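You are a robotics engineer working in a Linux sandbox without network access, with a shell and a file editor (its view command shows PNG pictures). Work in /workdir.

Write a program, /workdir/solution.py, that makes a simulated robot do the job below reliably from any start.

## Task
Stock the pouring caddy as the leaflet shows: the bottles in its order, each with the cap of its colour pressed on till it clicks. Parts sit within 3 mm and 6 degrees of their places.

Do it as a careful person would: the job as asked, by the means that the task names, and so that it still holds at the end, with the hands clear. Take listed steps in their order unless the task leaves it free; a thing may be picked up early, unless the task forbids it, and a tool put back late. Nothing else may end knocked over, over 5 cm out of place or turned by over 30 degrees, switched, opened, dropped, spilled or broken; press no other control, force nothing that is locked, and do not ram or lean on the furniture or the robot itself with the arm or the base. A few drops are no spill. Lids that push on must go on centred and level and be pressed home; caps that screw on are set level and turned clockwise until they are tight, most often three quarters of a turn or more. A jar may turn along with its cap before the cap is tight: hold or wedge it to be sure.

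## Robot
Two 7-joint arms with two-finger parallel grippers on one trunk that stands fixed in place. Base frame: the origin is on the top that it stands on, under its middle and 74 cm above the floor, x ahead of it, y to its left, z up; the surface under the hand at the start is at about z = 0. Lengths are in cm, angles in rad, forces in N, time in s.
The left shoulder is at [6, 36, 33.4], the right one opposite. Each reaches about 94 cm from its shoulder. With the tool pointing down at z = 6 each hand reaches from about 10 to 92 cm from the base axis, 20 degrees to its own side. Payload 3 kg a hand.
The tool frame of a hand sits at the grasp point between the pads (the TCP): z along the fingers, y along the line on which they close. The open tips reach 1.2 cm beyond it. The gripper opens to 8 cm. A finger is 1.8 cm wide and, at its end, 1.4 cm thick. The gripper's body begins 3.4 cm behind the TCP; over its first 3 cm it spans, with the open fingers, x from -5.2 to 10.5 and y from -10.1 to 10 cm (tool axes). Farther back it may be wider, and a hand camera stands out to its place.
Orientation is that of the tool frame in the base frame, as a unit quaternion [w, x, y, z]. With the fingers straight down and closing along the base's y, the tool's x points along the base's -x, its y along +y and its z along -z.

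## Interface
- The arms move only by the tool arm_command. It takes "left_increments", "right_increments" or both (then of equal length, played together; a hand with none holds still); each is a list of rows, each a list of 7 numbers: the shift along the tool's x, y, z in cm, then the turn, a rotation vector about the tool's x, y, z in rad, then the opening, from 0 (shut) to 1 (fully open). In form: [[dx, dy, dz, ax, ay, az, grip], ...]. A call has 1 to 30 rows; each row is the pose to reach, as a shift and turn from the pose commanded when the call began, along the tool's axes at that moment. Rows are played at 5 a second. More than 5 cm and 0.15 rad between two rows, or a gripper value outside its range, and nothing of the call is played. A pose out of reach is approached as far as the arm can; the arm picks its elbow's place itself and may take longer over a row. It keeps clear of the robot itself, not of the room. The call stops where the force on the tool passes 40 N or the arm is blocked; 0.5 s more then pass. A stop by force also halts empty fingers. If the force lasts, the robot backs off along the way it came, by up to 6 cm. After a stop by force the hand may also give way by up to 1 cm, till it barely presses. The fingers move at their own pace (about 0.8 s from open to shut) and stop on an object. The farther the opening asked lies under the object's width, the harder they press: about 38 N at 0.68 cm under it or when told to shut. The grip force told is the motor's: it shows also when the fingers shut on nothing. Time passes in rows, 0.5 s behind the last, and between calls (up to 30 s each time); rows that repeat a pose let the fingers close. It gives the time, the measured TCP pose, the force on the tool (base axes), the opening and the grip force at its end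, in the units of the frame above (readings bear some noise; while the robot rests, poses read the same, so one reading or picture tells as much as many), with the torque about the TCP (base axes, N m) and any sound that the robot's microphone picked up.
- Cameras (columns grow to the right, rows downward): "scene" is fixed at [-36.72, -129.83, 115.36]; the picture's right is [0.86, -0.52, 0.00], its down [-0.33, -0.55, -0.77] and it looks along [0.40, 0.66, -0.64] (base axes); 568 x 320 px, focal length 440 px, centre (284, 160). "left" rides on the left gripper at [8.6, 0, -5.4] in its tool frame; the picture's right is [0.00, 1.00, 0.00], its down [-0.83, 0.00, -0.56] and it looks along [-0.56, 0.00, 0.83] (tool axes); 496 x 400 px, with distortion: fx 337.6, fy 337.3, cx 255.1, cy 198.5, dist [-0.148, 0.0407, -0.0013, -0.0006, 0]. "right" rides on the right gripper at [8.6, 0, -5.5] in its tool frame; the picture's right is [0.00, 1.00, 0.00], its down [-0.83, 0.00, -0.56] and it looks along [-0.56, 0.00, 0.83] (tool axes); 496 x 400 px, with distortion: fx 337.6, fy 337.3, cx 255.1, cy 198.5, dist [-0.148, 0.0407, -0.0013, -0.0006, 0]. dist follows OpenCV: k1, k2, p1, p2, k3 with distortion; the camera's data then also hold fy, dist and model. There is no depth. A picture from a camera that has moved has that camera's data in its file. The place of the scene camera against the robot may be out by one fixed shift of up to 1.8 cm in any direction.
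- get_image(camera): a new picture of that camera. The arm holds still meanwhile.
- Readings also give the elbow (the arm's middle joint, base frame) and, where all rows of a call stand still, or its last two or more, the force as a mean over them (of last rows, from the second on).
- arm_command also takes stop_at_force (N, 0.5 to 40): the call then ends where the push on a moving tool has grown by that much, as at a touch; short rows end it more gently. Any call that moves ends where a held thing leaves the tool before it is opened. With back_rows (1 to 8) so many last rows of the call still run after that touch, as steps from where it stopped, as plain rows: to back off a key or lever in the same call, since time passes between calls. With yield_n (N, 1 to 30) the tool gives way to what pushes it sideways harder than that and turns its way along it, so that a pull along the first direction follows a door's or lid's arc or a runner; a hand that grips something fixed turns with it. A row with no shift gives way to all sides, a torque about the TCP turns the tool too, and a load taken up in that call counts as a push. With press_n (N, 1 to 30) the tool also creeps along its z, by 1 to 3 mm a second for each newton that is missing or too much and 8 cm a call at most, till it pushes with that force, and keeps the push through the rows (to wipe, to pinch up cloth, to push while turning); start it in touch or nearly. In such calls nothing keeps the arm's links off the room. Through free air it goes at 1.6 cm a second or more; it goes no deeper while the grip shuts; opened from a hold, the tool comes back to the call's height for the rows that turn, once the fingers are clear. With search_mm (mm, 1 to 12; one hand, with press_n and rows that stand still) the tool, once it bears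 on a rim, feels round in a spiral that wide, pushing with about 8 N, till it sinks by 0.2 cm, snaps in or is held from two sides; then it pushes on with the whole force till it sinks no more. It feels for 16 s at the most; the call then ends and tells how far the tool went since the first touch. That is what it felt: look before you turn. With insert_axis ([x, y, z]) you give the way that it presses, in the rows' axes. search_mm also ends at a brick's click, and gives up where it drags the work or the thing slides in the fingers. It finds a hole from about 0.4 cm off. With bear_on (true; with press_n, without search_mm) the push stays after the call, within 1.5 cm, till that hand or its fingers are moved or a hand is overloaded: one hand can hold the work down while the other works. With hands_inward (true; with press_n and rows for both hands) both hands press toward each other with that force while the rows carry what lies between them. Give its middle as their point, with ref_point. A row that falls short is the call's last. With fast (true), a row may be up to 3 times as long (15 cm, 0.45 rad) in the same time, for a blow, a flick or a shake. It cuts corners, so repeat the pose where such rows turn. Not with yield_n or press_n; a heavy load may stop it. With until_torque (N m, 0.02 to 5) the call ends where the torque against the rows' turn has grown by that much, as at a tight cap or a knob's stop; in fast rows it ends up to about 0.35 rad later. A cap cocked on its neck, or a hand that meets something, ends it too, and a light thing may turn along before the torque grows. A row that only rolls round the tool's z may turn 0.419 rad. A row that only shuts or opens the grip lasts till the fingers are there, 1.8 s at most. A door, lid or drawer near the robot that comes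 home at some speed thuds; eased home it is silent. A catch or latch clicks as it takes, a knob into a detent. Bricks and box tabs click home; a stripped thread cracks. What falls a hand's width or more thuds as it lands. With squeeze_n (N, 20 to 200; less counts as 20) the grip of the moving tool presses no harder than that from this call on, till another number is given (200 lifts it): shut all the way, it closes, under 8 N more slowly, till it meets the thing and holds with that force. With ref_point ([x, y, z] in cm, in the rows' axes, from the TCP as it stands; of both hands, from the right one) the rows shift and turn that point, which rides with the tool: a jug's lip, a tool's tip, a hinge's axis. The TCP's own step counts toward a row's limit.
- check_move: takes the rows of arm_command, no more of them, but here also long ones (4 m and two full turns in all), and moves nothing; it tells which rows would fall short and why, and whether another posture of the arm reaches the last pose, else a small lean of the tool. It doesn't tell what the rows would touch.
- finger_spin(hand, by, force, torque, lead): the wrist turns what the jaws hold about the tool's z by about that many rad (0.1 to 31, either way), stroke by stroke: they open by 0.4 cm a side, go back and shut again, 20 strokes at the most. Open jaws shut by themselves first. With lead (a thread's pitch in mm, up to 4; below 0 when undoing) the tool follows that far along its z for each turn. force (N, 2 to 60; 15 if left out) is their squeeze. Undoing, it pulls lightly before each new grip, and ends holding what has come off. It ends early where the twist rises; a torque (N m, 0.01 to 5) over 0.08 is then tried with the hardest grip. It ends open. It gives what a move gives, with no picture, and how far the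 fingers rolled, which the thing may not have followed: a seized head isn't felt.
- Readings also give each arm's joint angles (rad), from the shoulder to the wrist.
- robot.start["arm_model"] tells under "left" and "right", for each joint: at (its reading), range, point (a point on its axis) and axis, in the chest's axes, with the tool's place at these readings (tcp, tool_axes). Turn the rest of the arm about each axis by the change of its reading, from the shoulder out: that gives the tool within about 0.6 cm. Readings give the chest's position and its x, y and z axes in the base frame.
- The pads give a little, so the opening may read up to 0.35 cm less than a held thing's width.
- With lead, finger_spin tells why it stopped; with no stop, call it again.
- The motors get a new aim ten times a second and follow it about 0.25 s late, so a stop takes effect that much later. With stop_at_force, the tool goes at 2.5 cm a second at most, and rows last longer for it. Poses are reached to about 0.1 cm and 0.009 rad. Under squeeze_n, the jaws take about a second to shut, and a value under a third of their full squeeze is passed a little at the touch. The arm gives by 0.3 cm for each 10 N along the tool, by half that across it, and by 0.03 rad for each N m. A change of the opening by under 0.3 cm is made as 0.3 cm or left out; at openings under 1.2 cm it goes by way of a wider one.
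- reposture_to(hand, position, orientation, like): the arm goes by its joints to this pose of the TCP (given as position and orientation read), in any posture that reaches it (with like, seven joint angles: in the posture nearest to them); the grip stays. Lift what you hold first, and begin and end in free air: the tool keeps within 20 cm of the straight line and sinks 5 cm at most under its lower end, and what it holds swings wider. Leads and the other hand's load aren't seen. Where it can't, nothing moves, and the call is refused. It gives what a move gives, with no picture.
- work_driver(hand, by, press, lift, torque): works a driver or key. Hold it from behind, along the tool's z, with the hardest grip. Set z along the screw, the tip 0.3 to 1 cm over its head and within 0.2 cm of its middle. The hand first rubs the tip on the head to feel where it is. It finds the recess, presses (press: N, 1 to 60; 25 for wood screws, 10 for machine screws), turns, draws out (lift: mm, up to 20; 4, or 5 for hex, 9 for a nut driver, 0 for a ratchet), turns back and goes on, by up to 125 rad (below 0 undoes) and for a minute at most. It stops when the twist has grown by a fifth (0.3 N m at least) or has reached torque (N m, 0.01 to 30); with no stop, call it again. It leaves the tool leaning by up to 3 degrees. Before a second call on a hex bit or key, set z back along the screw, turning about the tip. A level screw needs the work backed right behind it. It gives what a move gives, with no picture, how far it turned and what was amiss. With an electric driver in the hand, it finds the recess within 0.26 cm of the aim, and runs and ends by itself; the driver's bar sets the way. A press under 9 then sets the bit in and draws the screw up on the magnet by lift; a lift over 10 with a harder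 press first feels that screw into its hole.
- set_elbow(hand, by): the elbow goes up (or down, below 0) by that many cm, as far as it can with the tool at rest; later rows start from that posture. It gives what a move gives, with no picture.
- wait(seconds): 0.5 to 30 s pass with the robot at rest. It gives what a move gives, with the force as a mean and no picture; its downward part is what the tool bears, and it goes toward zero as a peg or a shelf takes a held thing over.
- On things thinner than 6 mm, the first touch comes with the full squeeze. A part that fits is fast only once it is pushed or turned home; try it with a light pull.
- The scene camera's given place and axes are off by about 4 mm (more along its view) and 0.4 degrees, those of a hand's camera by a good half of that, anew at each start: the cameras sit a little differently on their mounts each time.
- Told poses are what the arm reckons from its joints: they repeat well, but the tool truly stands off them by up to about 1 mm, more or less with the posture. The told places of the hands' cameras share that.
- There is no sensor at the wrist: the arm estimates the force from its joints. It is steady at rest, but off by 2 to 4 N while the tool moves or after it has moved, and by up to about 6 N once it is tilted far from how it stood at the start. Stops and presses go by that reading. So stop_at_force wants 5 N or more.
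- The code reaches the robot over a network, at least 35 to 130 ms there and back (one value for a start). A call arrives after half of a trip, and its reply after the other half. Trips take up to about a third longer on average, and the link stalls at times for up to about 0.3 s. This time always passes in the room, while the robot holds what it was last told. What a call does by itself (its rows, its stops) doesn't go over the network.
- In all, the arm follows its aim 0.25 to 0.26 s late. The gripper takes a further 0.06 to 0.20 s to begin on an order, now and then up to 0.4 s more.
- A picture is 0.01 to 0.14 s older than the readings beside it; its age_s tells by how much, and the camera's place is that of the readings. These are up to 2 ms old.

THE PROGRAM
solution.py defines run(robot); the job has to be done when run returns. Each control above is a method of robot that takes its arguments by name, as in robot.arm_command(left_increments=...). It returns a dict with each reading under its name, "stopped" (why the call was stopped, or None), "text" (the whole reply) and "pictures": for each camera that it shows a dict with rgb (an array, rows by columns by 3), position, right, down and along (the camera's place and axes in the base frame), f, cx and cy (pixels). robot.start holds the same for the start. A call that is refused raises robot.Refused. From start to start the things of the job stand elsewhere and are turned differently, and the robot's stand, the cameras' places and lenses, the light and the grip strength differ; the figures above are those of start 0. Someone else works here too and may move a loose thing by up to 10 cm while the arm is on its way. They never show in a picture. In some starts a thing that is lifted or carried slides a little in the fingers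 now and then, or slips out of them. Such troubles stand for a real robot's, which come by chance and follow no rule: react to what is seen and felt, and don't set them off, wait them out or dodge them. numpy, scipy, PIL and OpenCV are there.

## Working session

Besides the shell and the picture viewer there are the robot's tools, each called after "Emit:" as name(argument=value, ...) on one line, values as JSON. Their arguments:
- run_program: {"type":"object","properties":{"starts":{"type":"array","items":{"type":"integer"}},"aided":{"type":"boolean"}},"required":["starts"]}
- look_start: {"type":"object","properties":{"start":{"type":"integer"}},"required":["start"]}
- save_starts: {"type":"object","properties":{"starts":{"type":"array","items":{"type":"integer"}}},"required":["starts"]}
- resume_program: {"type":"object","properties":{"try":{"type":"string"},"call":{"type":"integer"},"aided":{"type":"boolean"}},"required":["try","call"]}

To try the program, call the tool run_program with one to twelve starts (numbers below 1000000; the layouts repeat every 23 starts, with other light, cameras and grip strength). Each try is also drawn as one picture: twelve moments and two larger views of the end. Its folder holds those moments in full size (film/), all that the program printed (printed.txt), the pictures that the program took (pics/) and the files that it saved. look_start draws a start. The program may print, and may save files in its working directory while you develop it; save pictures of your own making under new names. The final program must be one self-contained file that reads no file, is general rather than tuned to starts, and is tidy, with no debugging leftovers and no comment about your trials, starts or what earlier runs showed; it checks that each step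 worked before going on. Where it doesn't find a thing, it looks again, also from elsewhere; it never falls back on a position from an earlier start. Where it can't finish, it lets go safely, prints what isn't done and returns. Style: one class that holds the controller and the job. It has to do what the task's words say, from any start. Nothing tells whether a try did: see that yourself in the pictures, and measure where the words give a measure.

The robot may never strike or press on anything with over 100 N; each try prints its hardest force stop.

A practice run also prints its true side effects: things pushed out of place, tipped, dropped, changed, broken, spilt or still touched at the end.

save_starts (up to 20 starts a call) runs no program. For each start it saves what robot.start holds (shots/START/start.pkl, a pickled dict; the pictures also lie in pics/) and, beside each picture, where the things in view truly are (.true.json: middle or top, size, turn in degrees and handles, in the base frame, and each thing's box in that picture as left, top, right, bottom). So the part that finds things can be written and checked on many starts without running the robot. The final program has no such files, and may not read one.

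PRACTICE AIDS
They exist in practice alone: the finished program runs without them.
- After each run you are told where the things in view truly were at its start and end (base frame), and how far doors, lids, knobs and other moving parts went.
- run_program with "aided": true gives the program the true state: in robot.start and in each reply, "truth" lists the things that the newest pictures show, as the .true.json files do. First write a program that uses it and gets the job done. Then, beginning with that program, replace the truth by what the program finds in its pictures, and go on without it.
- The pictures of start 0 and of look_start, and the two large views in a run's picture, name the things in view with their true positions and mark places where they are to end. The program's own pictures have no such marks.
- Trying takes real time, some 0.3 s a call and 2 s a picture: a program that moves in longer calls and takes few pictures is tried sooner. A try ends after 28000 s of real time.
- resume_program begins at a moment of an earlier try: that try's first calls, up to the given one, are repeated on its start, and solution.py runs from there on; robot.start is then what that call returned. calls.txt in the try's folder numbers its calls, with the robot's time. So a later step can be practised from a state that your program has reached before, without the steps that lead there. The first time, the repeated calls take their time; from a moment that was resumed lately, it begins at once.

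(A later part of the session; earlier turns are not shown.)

Emit:
run_program(starts=[1,4,5,6,8,10,13,16,18,20], aided=true)

```text
start 1: the program ran to its end; ended at 823 s after 577 calls; force stops 0; side effects: none; picture: runs/016_start1/film.png
truly, at the start (base frame, cm): pouring caddy middle [30.9, -0.4, 2.1], turned -91.0 degrees; red paint bottle middle [47.4, 25.4, 4.9], turned 62.0 degrees; orange paint bottle middle [44.5, 37.0, 4.9], turned -86.0 degrees; green paint bottle middle [30.8, 23.0, 4.9], turned 165.0 degrees; purple paint bottle middle [48.1, 14.4, 4.9], turned 165.0 degrees; split cup middle [32.3, -25.5, 2.5], turned -130.0 degrees; cup divider middle [45.0, 7.4, 3.8], turned -76.0 degrees; paint stirrer middle [47.4, -2.1, 6.3], turned 14.0 degrees; cup divider middle [46.3, 2.5, 3.8], turned -76.0 degrees; paint stirrer middle [48.7, -7.0, 6.3], turned 14.0 degrees; measuring cup middle [31.5, -34.3, 2.4], turned 84.0 degrees; flower strainer middle [19.8, -43.1, 2.7], turned -74.0 degrees; small black canvas middle [41.7, -24.7, 0.9], turned -90.0 degrees; red spout cap middle [37.6, -49.0, 0.9], turned -101.0 degrees; orange spout cap middle [47.9, -14.5, 0.9], turned -1.0 degrees; yellow spout cap middle [19.1, -19.8, 0.9], turned 24.0 degrees
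truly, at the end (base frame, cm): 
not done: ['green bottle', 'red bottle', 'yellow bottle', 'purple bottle', 'orange bottle', 'blue bottle', 'green cap', 'red cap', 'yellow cap', 'purple cap', 'orange cap', 'blue cap', 'white split cup', 'teal divider', 'teal divider', 'black canvas', 'pink strainer', 'sky measuring cup', 'birch stirrer', 'birch stirrer']
END calls 577 t=823 real=769 cpu=51

start 4: the program ran to its end; ended at 309 s after 260 calls; force stops 0; side effects: caddy canvas is still touched; picture: runs/016_start4/film.png
truly, at the start (base frame, cm): pouring caddy middle [30.5, 26.1, 2.1], turned -95.0 degrees; red paint bottle middle [44.8, 60.7, 4.9], turned 131.0 degrees; orange paint bottle middle [45.7, 69.5, 4.9], turned 157.0 degrees; yellow paint bottle middle [24.5, 50.6, 4.9], turned -39.0 degrees; green paint bottle middle [34.6, 48.8, 4.9], turned -92.0 degrees; blue paint bottle middle [16.7, 50.4, 4.9], turned 155.0 degrees; purple paint bottle middle [11.1, 60.2, 4.9], turned -132.0 degrees; split cup middle [38.0, -9.6, 2.5], turned -107.0 degrees; cup divider middle [46.9, 37.0, 3.8], turned -89.0 degrees; paint stirrer middle [47.0, 27.2, 6.3], turned 1.0 degrees; cup divider middle [46.9, 32.0, 3.8], turned -89.0 degrees; paint stirrer middle [47.1, 22.2, 6.3], turned 1.0 degrees; measuring cup middle [25.7, 1.9, 2.4], turned 10.0 degrees; flower strainer middle [61.0, 0.5, 2.7], turned 81.0 degrees; small black canvas middle [46.8, 13.8, 0.9], turned -148.0 degrees; red spout cap middle [20.7, -7.0, 0.9], turned -128.0 degrees
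truly, at the end (base frame, cm): pouring caddy middle [30.5, 26.1, 2.1], turned -95.0 degrees; red paint bottle middle [44.8, 60.7, 4.9], turned 131.0 degrees; orange paint bottle middle [45.7, 69.5, 4.9], turned 157.0 degrees; yellow paint bottle middle [24.5, 50.6, 4.9], turned -39.0 degrees; green paint bottle middle [34.6, 48.8, 4.9], turned -92.0 degrees; blue paint bottle middle [16.7, 50.4, 4.9], turned 155.0 degrees; purple paint bottle middle [11.1, 60.2, 4.9], turned -132.0 degrees; split cup middle [28.0, 38.2, 3.6], turned 86.0 degrees; cup divider middle [28.0, 36.9, 4.8], turned -94.0 degrees; paint stirrer middle [47.0, 27.2, 6.3], turned 1.0 degrees; cup divider middle [28.2, 39.6, 4.8], turned -94.0 degrees; paint stirrer middle [47.1, 22.2, 6.3], turned 1.0 degrees; measuring cup middle [25.7, 1.9, 2.4], turned 10.0 degrees; flower strainer middle [61.0, 0.5, 2.7], turned 81.0 degrees; small black canvas middle [26.4, 16.4, 14.7], turned -5.0 degrees; orange spout cap middle [43.7, 4.7, 0.9], turned 92.0 degrees
Traceback (most recent call last):
  File "solution.py", line 1827, in run
    c.work()
    ~~~~~~^^
  File "solution.py", line 1840, in _drops
    _work(self)
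    ~~~~~^^^^^^
  File "solution.py", line 1651, in work
    self.put_in(thing)
    ~~~~~~~~~~~^^^^^^^
  File "solution.py", line 1820, in put_in
    if _ONLY is None or i in _ONLY: super().put_in(thing)
                                    ~~~~~~~~~~~~~~^^^^^^^
  File "solution.py", line 1621, in put_in
    self.let_go()
    ~~~~~~~~~~~^^
  File "solution.py", line 1626, in let_go
    for place in self.free_places(thing, self.held().middle):
                 ~~~~~~~~~~~~~~~~^^^^^^^^^^^^^^^^^^^^^^^^^^^
  File "solution.py", line 1366, in free_places
    around_it = Solids(self.solids(thing) + TRUNK + FOOT_ZONES + [drum(14, 0, 5, shift(*place)) for place in avoid])
                                                                                 ~~~~~^^^^^^^^
TypeError: <run_path>.shift() argument after * must be an iterable, not numpy.float64
not done: ['green bottle', 'red bottle', 'yellow bottle', 'purple bottle', 'orange bottle', 'blue bottle', 'green cap', 'red cap', 'yellow cap', 'purple cap', 'orange cap', 'blue cap', 'black canvas', 'pink strainer', 'sky measuring cup', 'birch stirrer', 'birch stirrer']
END calls 260 t=309 real=281 cpu=14

start 5: the program ran to its end; ended at 421 s after 302 calls; force stops 0; side effects: none; picture: runs/016_start5/film.png
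truly, at the start (base frame, cm): pouring caddy middle [19.4, 9.5, 2.1], turned 71.0 degrees; red paint bottle middle [40.0, 22.5, 4.9], turned 41.0 degrees; orange paint bottle middle [39.9, 49.4, 4.9], turned 165.0 degrees; yellow paint bottle middle [24.1, 47.2, 4.9], turned 29.0 degrees; green paint bottle middle [44.0, 32.8, 4.9], turned 95.0 degrees; blue paint bottle middle [35.4, 43.1, 4.9], turned 148.0 degrees; purple paint bottle middle [47.2, 20.3, 4.9], turned -59.0 degrees; split cup middle [49.4, -28.1, 2.5], turned -167.0 degrees; cup divider middle [47.6, 12.1, 3.8], turned -90.0 degrees; paint stirrer middle [47.6, 2.3, 6.3], turned 0.0 degrees; cup divider middle [47.6, 7.1, 3.8], turned -90.0 degrees; paint stirrer middle [47.5, -2.7, 6.3], turned 0.0 degrees; measuring cup middle [49.5, -17.9, 2.4], turned 30.0 degrees; flower strainer middle [37.6, -7.9, 2.7], turned 175.0 degrees; small black canvas middle [32.0, -20.5, 0.9], turned 64.0 degrees; red spout cap middle [38.2, 1.8, 0.9], turned -100.0 degrees
truly, at the end (base frame, cm): pouring caddy middle [19.4, 9.5, 2.1], turned 71.0 degrees; red paint bottle middle [40.0, 22.5, 4.9], turned 41.0 degrees; orange paint bottle middle [39.9, 49.4, 4.9], turned 165.0 degrees; yellow paint bottle middle [24.1, 47.2, 4.9], turned 29.0 degrees; green paint bottle middle [44.0, 32.8, 4.9], turned 95.0 degrees; blue paint bottle middle [35.4, 43.1, 4.9], turned 148.0 degrees; purple paint bottle middle [8.3, 5.8, 1.8], turned -16.0 degrees; split cup middle [18.9, -2.8, 3.6], turned 71.0 degrees; cup divider middle [19.3, -1.5, 4.8], turned -109.0 degrees; paint stirrer middle [26.0, 23.6, 6.9], turned 71.0 degrees; cup divider middle [18.5, -4.0, 4.8], turned 71.0 degrees; paint stirrer middle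 [29.4, 22.4, 6.9], turned 71.0 degrees; measuring cup middle [21.4, 4.9, 3.5], turned 85.0 degrees; flower strainer middle [23.7, 11.4, 3.8], turned -99.0 degrees; small black canvas middle [25.9, 17.8, 4.0], turned -109.0 degrees; red spout cap middle [38.2, 1.8, 0.9], turned -100.0 degrees
Traceback (most recent call last):
  File "solution.py", line 1827, in run
    c.work()
    ~~~~~~^^
  File "solution.py", line 1847, in _drops
    way = self.plan_pick(t)
  File "solution.py", line 1737, in plan_pick
    t = _time.process_time(); r = super().plan_pick(thing, avoid)
                                  ~~~~~~~~~~~~~~~~~^^^^^^^^^^^^^^
  File "solution.py", line 1406, in plan_pick
    if put := not avoid and self.reach_seat(hand, grip, thing):
                            ~~~~~~~~~~~~~~~^^^^^^^^^^^^^^^^^^^
  File "solution.py", line 1360, in reach_seat
    return None if grip.loose else self.reach(hand, grip, thing, [shift(z=drop) @ thing.goal for drop in drops], drops)
                                                                                  ^^^^^^^^^^
  File "solution.py", line 547, in goal
    return self.host.pose @ self.seat
           ~~~~~~~~~~~~~~~^~~~~~~~~~~
ValueError: matmul: Input operand 0 does not have enough dimensions (has 0, gufunc core with signature (n?,k),(k,m?)->(n?,m?) requires 1)
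not done: ['green bottle', 'red bottle', 'yellow bottle', 'purple bottle', 'orange bottle', 'blue bottle', 'green cap', 'red cap', 'yellow cap', 'purple cap', 'orange cap', 'blue cap']
END calls 302 t=420 real=414 cpu=14

start 6: the program ran to its end; ended at 658 s after 481 calls; force stops 0; side effects: none; picture: runs/016_start6/film.png
truly, at the start (base frame, cm): pouring caddy middle [31.0, 17.0, 2.1], turned -90.0 degrees; red paint bottle middle [24.6, 43.1, 4.9], turned 9.0 degrees; orange paint bottle middle [18.0, 42.3, 4.9], turned -131.0 degrees; yellow paint bottle middle [35.9, 40.2, 4.9], turned -12.0 degrees; green paint bottle middle [52.6, 46.5, 4.9], turned 42.0 degrees; blue paint bottle middle [35.1, 57.2, 4.9], turned 49.0 degrees; purple paint bottle middle [46.2, 46.8, 4.9], turned 10.0 degrees; split cup middle [28.0, -12.3, 2.5], turned -166.0 degrees; cup divider middle [47.6, 25.5, 3.8], turned -102.0 degrees; paint stirrer middle [45.6, 16.0, 6.3], turned -12.0 degrees; cup divider middle [46.6, 20.7, 3.8], turned -102.0 degrees; paint stirrer middle [44.5, 11.1, 6.3], turned -12.0 degrees; measuring cup middle [23.7, -28.8, 2.4], turned 51.0 degrees; flower strainer middle [44.7, 2.3, 2.7], turned 46.0 degrees; small black canvas middle [53.1, -27.2, 0.9], turned -70.0 degrees; red spout cap middle [19.2, 16.3, 0.9], turned 142.0 degrees
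truly, at the end (base frame, cm): pouring caddy middle [31.0, 17.0, 2.1], turned -90.0 degrees; red paint bottle middle [24.6, 43.1, 4.9], turned 9.0 degrees; orange paint bottle middle [18.0, 42.3, 4.9], turned -131.0 degrees; yellow paint bottle middle [35.9, 40.2, 4.9], turned -12.0 degrees; green paint bottle middle [52.6, 46.5, 4.9], turned 42.0 degrees; blue paint bottle middle [35.1, 57.2, 4.9], turned 49.0 degrees; purple paint bottle middle [37.5, 2.0, 4.9], turned -113.0 degrees; split cup middle [41.9, -10.4, 2.5], turned 112.0 degrees; paint stirrer middle [39.2, 16.2, 3.2], turned -90.0 degrees; cup divider middle [44.4, 30.8, 0.2], turned -34.0 degrees; paint stirrer middle [23.3, -18.0, 0.2], turned -12.0 degrees; measuring cup middle [15.6, 14.0, 1.9], turned 178.0 degrees; flower strainer middle [27.6, 13.8, 3.8], turned 136.0 degrees; small black canvas middle [26.6, 19.9, 4.0], turned -2.0 degrees; red spout cap middle [19.6, 16.7, 0.8], turned 47.0 degrees; orange spout cap middle [15.9, 1.4, 0.8], turned 26.0 degrees
not done: ['green bottle', 'red bottle', 'yellow bottle', 'purple bottle', 'orange bottle', 'blue bottle', 'green cap', 'red cap', 'yellow cap', 'purple cap', 'orange cap', 'blue cap', 'white split cup', 'teal divider', 'teal divider', 'black canvas', 'pink strainer', 'sky measuring cup', 'birch stirrer', 'birch stirrer']
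END calls 481 t=657 real=620 cpu=26

start 8: the program ran to its end; ended at 811 s after 530 calls; force stops 1, the hardest at 52 N; side effects: caddy split is still touched; picture: runs/016_start8/film.png
truly, at the start (base frame, cm): pouring caddy middle [22.1, 8.5, 2.1], turned -113.0 degrees; red paint bottle middle [29.6, 46.3, 4.9], turned -75.0 degrees; orange paint bottle middle [49.0, 40.9, 4.9], turned -29.0 degrees; yellow paint bottle middle [41.9, 30.1, 4.9], turned -47.0 degrees; green paint bottle middle [41.9, 37.4, 4.9], turned 70.0 degrees; blue paint bottle middle [18.9, 34.7, 4.9], turned -102.0 degrees; purple paint bottle middle [40.7, 21.1, 4.9], turned -119.0 degrees; cup divider middle [47.6, 13.5, 3.8], turned -86.0 degrees; paint stirrer middle [48.4, 3.7, 6.3], turned 4.0 degrees; cup divider middle [48.0, 8.5, 3.8], turned -86.0 degrees; paint stirrer middle [48.8, -1.3, 6.3], turned 4.0 degrees; measuring cup middle [40.0, -0.3, 2.4], turned -174.0 degrees; flower strainer middle [28.5, -24.4, 2.7], turned -130.0 degrees; red spout cap middle [44.0, -9.9, 0.9], turned -143.0 degrees; orange spout cap middle [39.9, -16.5, 0.9], turned 53.0 degrees; yellow spout cap middle [40.4, -28.4, 0.9], turned 120.0 degrees
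truly, at the end (base frame, cm): pouring caddy middle [22.2, 8.5, 2.1], turned -113.0 degrees; orange paint bottle middle [49.0, 40.9, 4.9], turned -29.0 degrees; yellow paint bottle middle [41.9, 30.1, 4.9], turned -47.0 degrees; green paint bottle middle [41.9, 37.4, 4.9], turned 70.0 degrees; blue paint bottle middle [18.9, 34.7, 4.9], turned -102.0 degrees; purple paint bottle middle [40.7, 21.1, 4.9], turned -119.0 degrees; split cup middle [21.6, 31.1, 18.0], turned 67.0 degrees; cup divider middle [25.5, 8.4, 3.6], turned 58.0 degrees; paint stirrer middle [20.7, 4.9, 4.3], turned -45.0 degrees; cup divider middle [16.8, 24.3, 0.2], turned -96.0 degrees; measuring cup middle [20.5, 13.1, 3.5], turned -107.0 degrees; small black canvas middle [15.2, 0.6, 4.0], turned 67.0 degrees; purple spout cap middle [17.5, 12.8, 3.9], turned -155.0 degrees; slotted holder middle [48.2, 6.0, 1.3], turned -86.0 degrees
not done: ['green bottle', 'red bottle', 'yellow bottle', 'purple bottle', 'orange bottle', 'blue bottle', 'green cap', 'red cap', 'yellow cap', 'purple cap', 'orange cap', 'blue cap', 'white split cup', 'teal divider', 'teal divider', 'black canvas', 'pink strainer', 'sky measuring cup', 'birch stirrer', 'birch stirrer']
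END calls 530 t=810 real=785 cpu=42

start 10: the program ran to its end; ended at 730 s after 528 calls; force stops 0; side effects: none; picture: runs/016_start10/film.png
truly, at the start (base frame, cm): pouring caddy middle [29.2, 12.0, 2.1], turned -91.0 degrees; red paint bottle middle [26.4, 35.3, 4.9], turned -122.0 degrees; orange paint bottle middle [40.7, 47.8, 4.9], turned 9.0 degrees; yellow paint bottle middle [57.8, 54.4, 4.9], turned 102.0 degrees; green paint bottle middle [36.7, 40.9, 4.9], turned 108.0 degrees; blue paint bottle middle [28.0, 58.6, 4.9], turned -6.0 degrees; purple paint bottle middle [43.0, 32.6, 4.9], turned 4.0 degrees; split cup middle [39.5, -26.8, 2.5], turned 115.0 degrees; cup divider middle [43.6, 22.9, 3.8], turned -85.0 degrees; paint stirrer middle [44.4, 13.1, 6.3], turned 5.0 degrees; cup divider middle [44.0, 17.9, 3.8], turned -85.0 degrees; paint stirrer middle [44.9, 8.1, 6.3], turned 5.0 degrees; measuring cup middle [10.3, 4.2, 2.4], turned -87.0 degrees; flower strainer middle [43.4, 0.9, 2.7], turned 85.0 degrees; small black canvas middle [47.0, -13.2, 0.9], turned -13.0 degrees; red spout cap middle [14.3, -16.4, 0.9], turned -122.0 degrees
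truly, at the end (base frame, cm): pouring caddy middle [29.3, 12.0, 2.1], turned -91.0 degrees; red paint bottle middle [26.4, 35.3, 4.9], turned -122.0 degrees; orange paint bottle middle [40.7, 47.8, 4.9], turned 9.0 degrees; yellow paint bottle middle [57.8, 54.4, 4.9], turned 102.0 degrees; green paint bottle middle [36.7, 40.9, 4.9], turned 108.0 degrees; blue paint bottle middle [34.3, -0.5, 8.0], turned -6.0 degrees; purple paint bottle middle [43.7, 32.2, 5.1], turned 4.0 degrees; split cup middle [39.6, 34.7, 5.0], turned -177.0 degrees; cup divider middle [27.2, -25.3, 0.2], turned 26.0 degrees; paint stirrer middle [38.0, 16.0, 0.2], turned 178.0 degrees; cup divider middle [63.6, -16.4, 2.2], turned -98.0 degrees; paint stirrer middle [46.4, -5.9, 0.2], turned -92.0 degrees; measuring cup middle [32.9, 25.8, 4.8], turned 160.0 degrees; flower strainer middle [14.4, -6.0, 2.7], turned 95.0 degrees; small black canvas middle [34.4, 34.5, 0.9], turned 0.0 degrees; red spout cap middle [14.3, -16.4, 0.9], turned -122.0 degrees
not done: ['green bottle', 'red bottle', 'yellow bottle', 'purple bottle', 'orange bottle', 'blue bottle', 'green cap', 'red cap', 'yellow cap', 'purple cap', 'orange cap', 'blue cap', 'white split cup', 'teal divider', 'teal divider', 'black canvas', 'pink strainer', 'sky measuring cup', 'birch stirrer', 'birch stirrer']
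END calls 528 t=730 real=653 cpu=28

start 13: the program ran to its end; ended at 529 s after 382 calls; force stops 1, the hardest at 46 N; side effects: none; picture: runs/016_start13/film.png
truly, at the start (base frame, cm): pouring caddy middle [30.4, 17.9, 2.1], turned -87.0 degrees; red paint bottle middle [42.7, 52.1, 4.9], turned 8.0 degrees; orange paint bottle middle [47.4, 40.5, 4.9], turned -174.0 degrees; green paint bottle middle [16.1, 4.6, 4.9], turned 123.0 degrees; blue paint bottle middle [38.8, 40.2, 4.9], turned -102.0 degrees; purple paint bottle middle [25.5, 41.8, 4.9], turned -177.0 degrees; split cup middle [47.0, 1.5, 2.5], turned 172.0 degrees; cup divider middle [45.6, 25.6, 3.8], turned -88.0 degrees; paint stirrer middle [46.0, 15.8, 6.3], turned 2.0 degrees; cup divider middle [45.8, 20.6, 3.8], turned -88.0 degrees; paint stirrer middle [46.2, 10.8, 6.3], turned 2.0 degrees; measuring cup middle [49.1, -5.7, 2.4], turned -28.0 degrees; flower strainer middle [33.0, -9.6, 2.7], turned -156.0 degrees; small black canvas middle [46.1, -18.3, 0.9], turned -167.0 degrees; red spout cap middle [3.8, -8.7, 0.9], turned -66.0 degrees; orange spout cap middle [37.9, -16.1, 0.9], turned 47.0 degrees
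truly, at the end (base frame, cm): pouring caddy middle [30.3, 17.9, 2.1], turned -87.0 degrees; red paint bottle middle [42.7, 52.1, 4.9], turned 8.0 degrees; orange paint bottle middle [47.4, 40.5, 4.9], turned -174.0 degrees; green paint bottle middle [16.1, 4.6, 4.9], turned 123.0 degrees; blue paint bottle middle [38.8, 40.2, 4.9], turned -102.0 degrees; purple paint bottle middle [25.5, 41.8, 4.9], turned -177.0 degrees; split cup middle [26.3, 29.5, 3.6], turned -86.0 degrees; cup divider middle [40.3, 9.7, 1.9], turned -177.0 degrees; paint stirrer middle [29.3, 2.3, 6.9], turned 93.0 degrees; cup divider middle [26.2, 30.8, 4.8], turned -87.0 degrees; paint stirrer middle [40.5, 3.6, 2.5], turned -100.0 degrees; measuring cup middle [26.7, 21.3, 3.5], turned 21.0 degrees; flower strainer middle [27.1, 14.5, 3.8], turned -78.0 degrees; small black canvas middle [18.3, 29.8, 0.9], turned -175.0 degrees; red spout cap middle [3.8, -8.7, 0.9], turned -66.0 degrees; yellow spout cap middle [29.2, -20.2, 0.9], turned 5.0 degrees
not done: ['green bottle', 'red bottle', 'yellow bottle', 'purple bottle', 'orange bottle', 'blue bottle', 'green cap', 'red cap', 'yellow cap', 'purple cap', 'orange cap', 'blue cap', 'white split cup', 'teal divider', 'teal divider', 'black canvas', 'pink strainer', 'sky measuring cup', 'birch stirrer', 'birch stirrer']
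END calls 382 t=528 real=555 cpu=51

start 16: the program ran to its end; ended at 536 s after 400 calls; force stops 2, the hardest at 61 N; side effects: none; picture: runs/016_start16/film.png
truly, at the start (base frame, cm): pouring caddy middle [31.6, -2.2, 2.1], turned -89.0 degrees; red paint bottle middle [18.5, 14.3, 4.9], turned -104.0 degrees; orange paint bottle middle [44.0, 16.2, 4.9], turned -33.0 degrees; yellow paint bottle middle [22.0, 34.3, 4.9], turned -106.0 degrees; green paint bottle middle [11.3, 1.0, 4.9], turned -139.0 degrees; purple paint bottle middle [36.9, 33.5, 4.9], turned -49.0 degrees; split cup middle [41.2, -31.4, 2.5], turned 148.0 degrees; cup divider middle [44.7, 5.6, 3.8], turned -92.0 degrees; paint stirrer middle [44.3, -4.2, 6.3], turned -2.0 degrees; cup divider middle [44.5, 0.6, 3.8], turned -92.0 degrees; paint stirrer middle [44.1, -9.2, 6.3], turned -2.0 degrees; measuring cup middle [17.0, -24.8, 2.4], turned -146.0 degrees; small black canvas middle [43.2, -44.9, 0.9], turned 164.0 degrees; red spout cap middle [24.8, -33.2, 0.9], turned -2.0 degrees; orange spout cap middle [33.1, -32.6, 0.9], turned -159.0 degrees; yellow spout cap middle [25.0, -26.2, 0.9], turned -160.0 degrees
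truly, at the end (base frame, cm): pouring caddy middle [31.7, -2.2, 2.1], turned -89.0 degrees; red paint bottle middle [18.5, 14.3, 4.9], turned -104.0 degrees; orange paint bottle middle [44.0, 16.2, 4.9], turned -33.0 degrees; yellow paint bottle middle [22.0, 34.3, 4.9], turned -106.0 degrees; green paint bottle middle [31.0, -31.8, 1.7], turned 96.0 degrees; blue paint bottle middle [5.0, 14.4, 4.9], turned -9.0 degrees; purple paint bottle middle [36.9, 33.5, 4.9], turned -49.0 degrees; split cup middle [33.9, -7.6, 5.6], turned -96.0 degrees; cup divider middle [47.5, 6.0, 4.8], turned -91.0 degrees; paint stirrer middle [30.7, -17.7, 6.9], turned -89.0 degrees; cup divider middle [42.6, 12.3, 0.2], turned 103.0 degrees; paint stirrer middle [26.5, -17.7, 6.9], turned -89.0 degrees; measuring cup middle [32.5, -27.4, 1.9], turned -131.0 degrees; flower strainer middle [31.6, 31.5, 1.8], turned -152.0 degrees; small black canvas middle [28.5, -12.2, 4.0], turned -179.0 degrees; red spout cap middle [24.8, -33.2, 0.9], turned -2.0 degrees
not done: ['green bottle', 'red bottle', 'yellow bottle', 'purple bottle', 'orange bottle', 'blue bottle', 'green cap', 'red cap', 'yellow cap', 'purple cap', 'orange cap', 'blue cap', 'white split cup', 'teal divider', 'teal divider', 'black canvas', 'pink strainer', 'sky measuring cup', 'birch stirrer', 'birch stirrer']
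END calls 400 t=536 real=525 cpu=21

start 18: the program ran to its end; ended at 726 s after 516 calls; force stops 1, the hardest at 40 N; side effects: none; picture: runs/016_start18/film.png
truly, at the start (base frame, cm): pouring caddy middle [30.5, 5.5, 2.1], turned -90.0 degrees; red paint bottle middle [15.6, 4.8, 4.9], turned -17.0 degrees; orange paint bottle middle [36.3, 33.3, 4.9], turned 166.0 degrees; yellow paint bottle middle [29.3, 44.2, 4.9], turned 145.0 degrees; green paint bottle middle [51.9, 40.3, 4.9], turned -67.0 degrees; blue paint bottle middle [13.3, 22.0, 4.9], turned -53.0 degrees; purple paint bottle middle [45.8, 32.9, 4.9], turned -38.0 degrees; split cup middle [43.0, -34.4, 2.5], turned -101.0 degrees; paint stirrer middle [45.1, 7.9, 6.3], turned 7.0 degrees; paint stirrer middle [45.7, 2.9, 6.3], turned 7.0 degrees; measuring cup middle [11.6, -18.0, 2.4], turned 122.0 degrees; flower strainer middle [44.7, -11.0, 2.7], turned 133.0 degrees; small black canvas middle [50.2, -22.1, 0.9], turned 73.0 degrees; red spout cap middle [37.7, -27.2, 0.9], turned -102.0 degrees; orange spout cap middle [15.1, 11.2, 0.9], turned -39.0 degrees; yellow spout cap middle [37.1, -21.0, 0.9], turned 21.0 degrees
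truly, at the end (base frame, cm): pouring caddy middle [30.5, 5.5, 2.1], turned -90.0 degrees; red paint bottle middle [31.8, -4.5, 8.0], turned -17.0 degrees; orange paint bottle middle [36.3, 33.3, 4.9], turned 166.0 degrees; yellow paint bottle middle [29.3, 44.2, 4.9], turned 145.0 degrees; green paint bottle middle [51.9, 40.3, 4.9], turned -67.0 degrees; blue paint bottle middle [13.3, 22.0, 4.9], turned -53.0 degrees; purple paint bottle middle [45.8, 32.9, 4.9], turned -38.0 degrees; split cup middle [45.0, 17.5, 5.1], turned -91.0 degrees; cup divider middle [26.9, 8.8, 3.3], turned 15.0 degrees; paint stirrer middle [27.1, -15.4, 2.1], turned -25.0 degrees; cup divider middle [5.6, 13.0, 0.2], turned 121.0 degrees; paint stirrer middle [32.0, -0.8, 4.3], turned 57.0 degrees; measuring cup middle [34.1, 3.5, 4.7], turned 93.0 degrees; flower strainer middle [27.0, 2.3, 3.8], turned 130.0 degrees; small black canvas middle [27.1, -4.5, 4.0], turned 90.0 degrees; red spout cap middle [37.7, -27.2, 0.9], turned -102.0 degrees
not done: ['green bottle', 'red bottle', 'yellow bottle', 'purple bottle', 'orange bottle', 'blue bottle', 'green cap', 'red cap', 'yellow cap', 'purple cap', 'orange cap', 'blue cap', 'white split cup', 'teal divider', 'teal divider', 'black canvas', 'pink strainer', 'sky measuring cup', 'birch stirrer', 'birch stirrer']
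END calls 516 t=726 real=693 cpu=30

start 20: the program ran to its end; ended at 529 s after 380 calls; force stops 2, the hardest at 58 N; side effects: none; picture: runs/016_start20/film.png
truly, at the start (base frame, cm): pouring caddy middle [31.0, 7.0, 2.1], turned -90.0 degrees; red paint bottle middle [27.1, 33.3, 4.9], turned -56.0 degrees; orange paint bottle middle [52.1, 40.9, 4.9], turned -131.0 degrees; yellow paint bottle middle [43.8, 47.6, 4.9], turned -106.0 degrees; green paint bottle middle [35.3, 32.9, 4.9], turned -104.0 degrees; blue paint bottle middle [29.5, 40.1, 4.9], turned -178.0 degrees; split cup middle [35.2, -24.2, 2.5], turned -117.0 degrees; cup divider middle [44.0, 14.5, 3.8], turned -90.0 degrees; paint stirrer middle [44.0, 4.7, 6.3], turned 0.0 degrees; cup divider middle [44.0, 9.5, 3.8], turned -90.0 degrees; paint stirrer middle [44.0, -0.3, 6.3], turned 0.0 degrees; measuring cup middle [56.4, -21.6, 2.4], turned -110.0 degrees; flower strainer middle [45.8, -24.0, 2.7], turned -37.0 degrees; small black canvas middle [57.9, -30.5, 0.9], turned -2.0 degrees; red spout cap middle [30.6, -16.0, 0.9], turned -148.0 degrees; yellow spout cap middle [45.6, -6.7, 0.9], turned 101.0 degrees
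truly, at the end (base frame, cm): pouring caddy middle [30.9, 7.0, 2.1], turned -90.0 degrees; red paint bottle middle [27.1, 33.3, 4.9], turned -56.0 degrees; orange paint bottle middle [52.1, 40.9, 4.9], turned -131.0 degrees; yellow paint bottle middle [43.8, 47.6, 4.9], turned -106.0 degrees; green paint bottle middle [35.3, 32.9, 4.9], turned -104.0 degrees; blue paint bottle middle [14.6, 19.1, 1.8], turned 40.0 degrees; purple paint bottle middle [9.9, 7.2, 4.9], turned -112.0 degrees; split cup middle [27.5, 18.7, 3.6], turned 90.0 degrees; cup divider middle [36.6, 13.5, 3.3], turned 7.0 degrees; paint stirrer middle [29.0, -8.5, 6.9], turned -90.0 degrees; cup divider middle [27.5, 20.0, 4.8], turned -90.0 degrees; paint stirrer middle [31.4, -1.2, 4.0], turned -169.0 degrees; measuring cup middle [27.4, 4.0, 7.7], turned -41.0 degrees; flower strainer middle [27.5, 3.7, 3.8], turned 53.0 degrees; small black canvas middle [27.5, -3.0, 4.0], turned 90.0 degrees; red spout cap middle [30.6, -16.0, 0.9], turned -148.0 degrees
not done: ['green bottle', 'red bottle', 'yellow bottle', 'purple bottle', 'orange bottle', 'blue bottle', 'green cap', 'red cap', 'yellow cap', 'purple cap', 'orange cap', 'blue cap', 'white split cup', 'teal divider', 'teal divider', 'black canvas', 'pink strainer', 'sky measuring cup', 'birch stirrer', 'birch stirrer']
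END calls 380 t=529 real=590 cpu=48
```

```bash
cd /workdir && wc -l src/*.py && ls runs | tail -20
```

```text
  157 src/10_geometry.py
  168 src/20_arms.py
  237 src/30_kit.py
  272 src/40_vision.py
  216 src/50_motion.py
  224 src/60_seeing.py
  300 src/70_handling.py
   84 src/80_job.py
 1658 total
014_start6
014_start7
014_start8
014_start9
015_start10
015_start11
015_start2
015_start5
015_start6
015_start8
016_start1
016_start10
016_start13
016_start16
016_start18
016_start20
016_start4
016_start5
016_start6
016_start8
```

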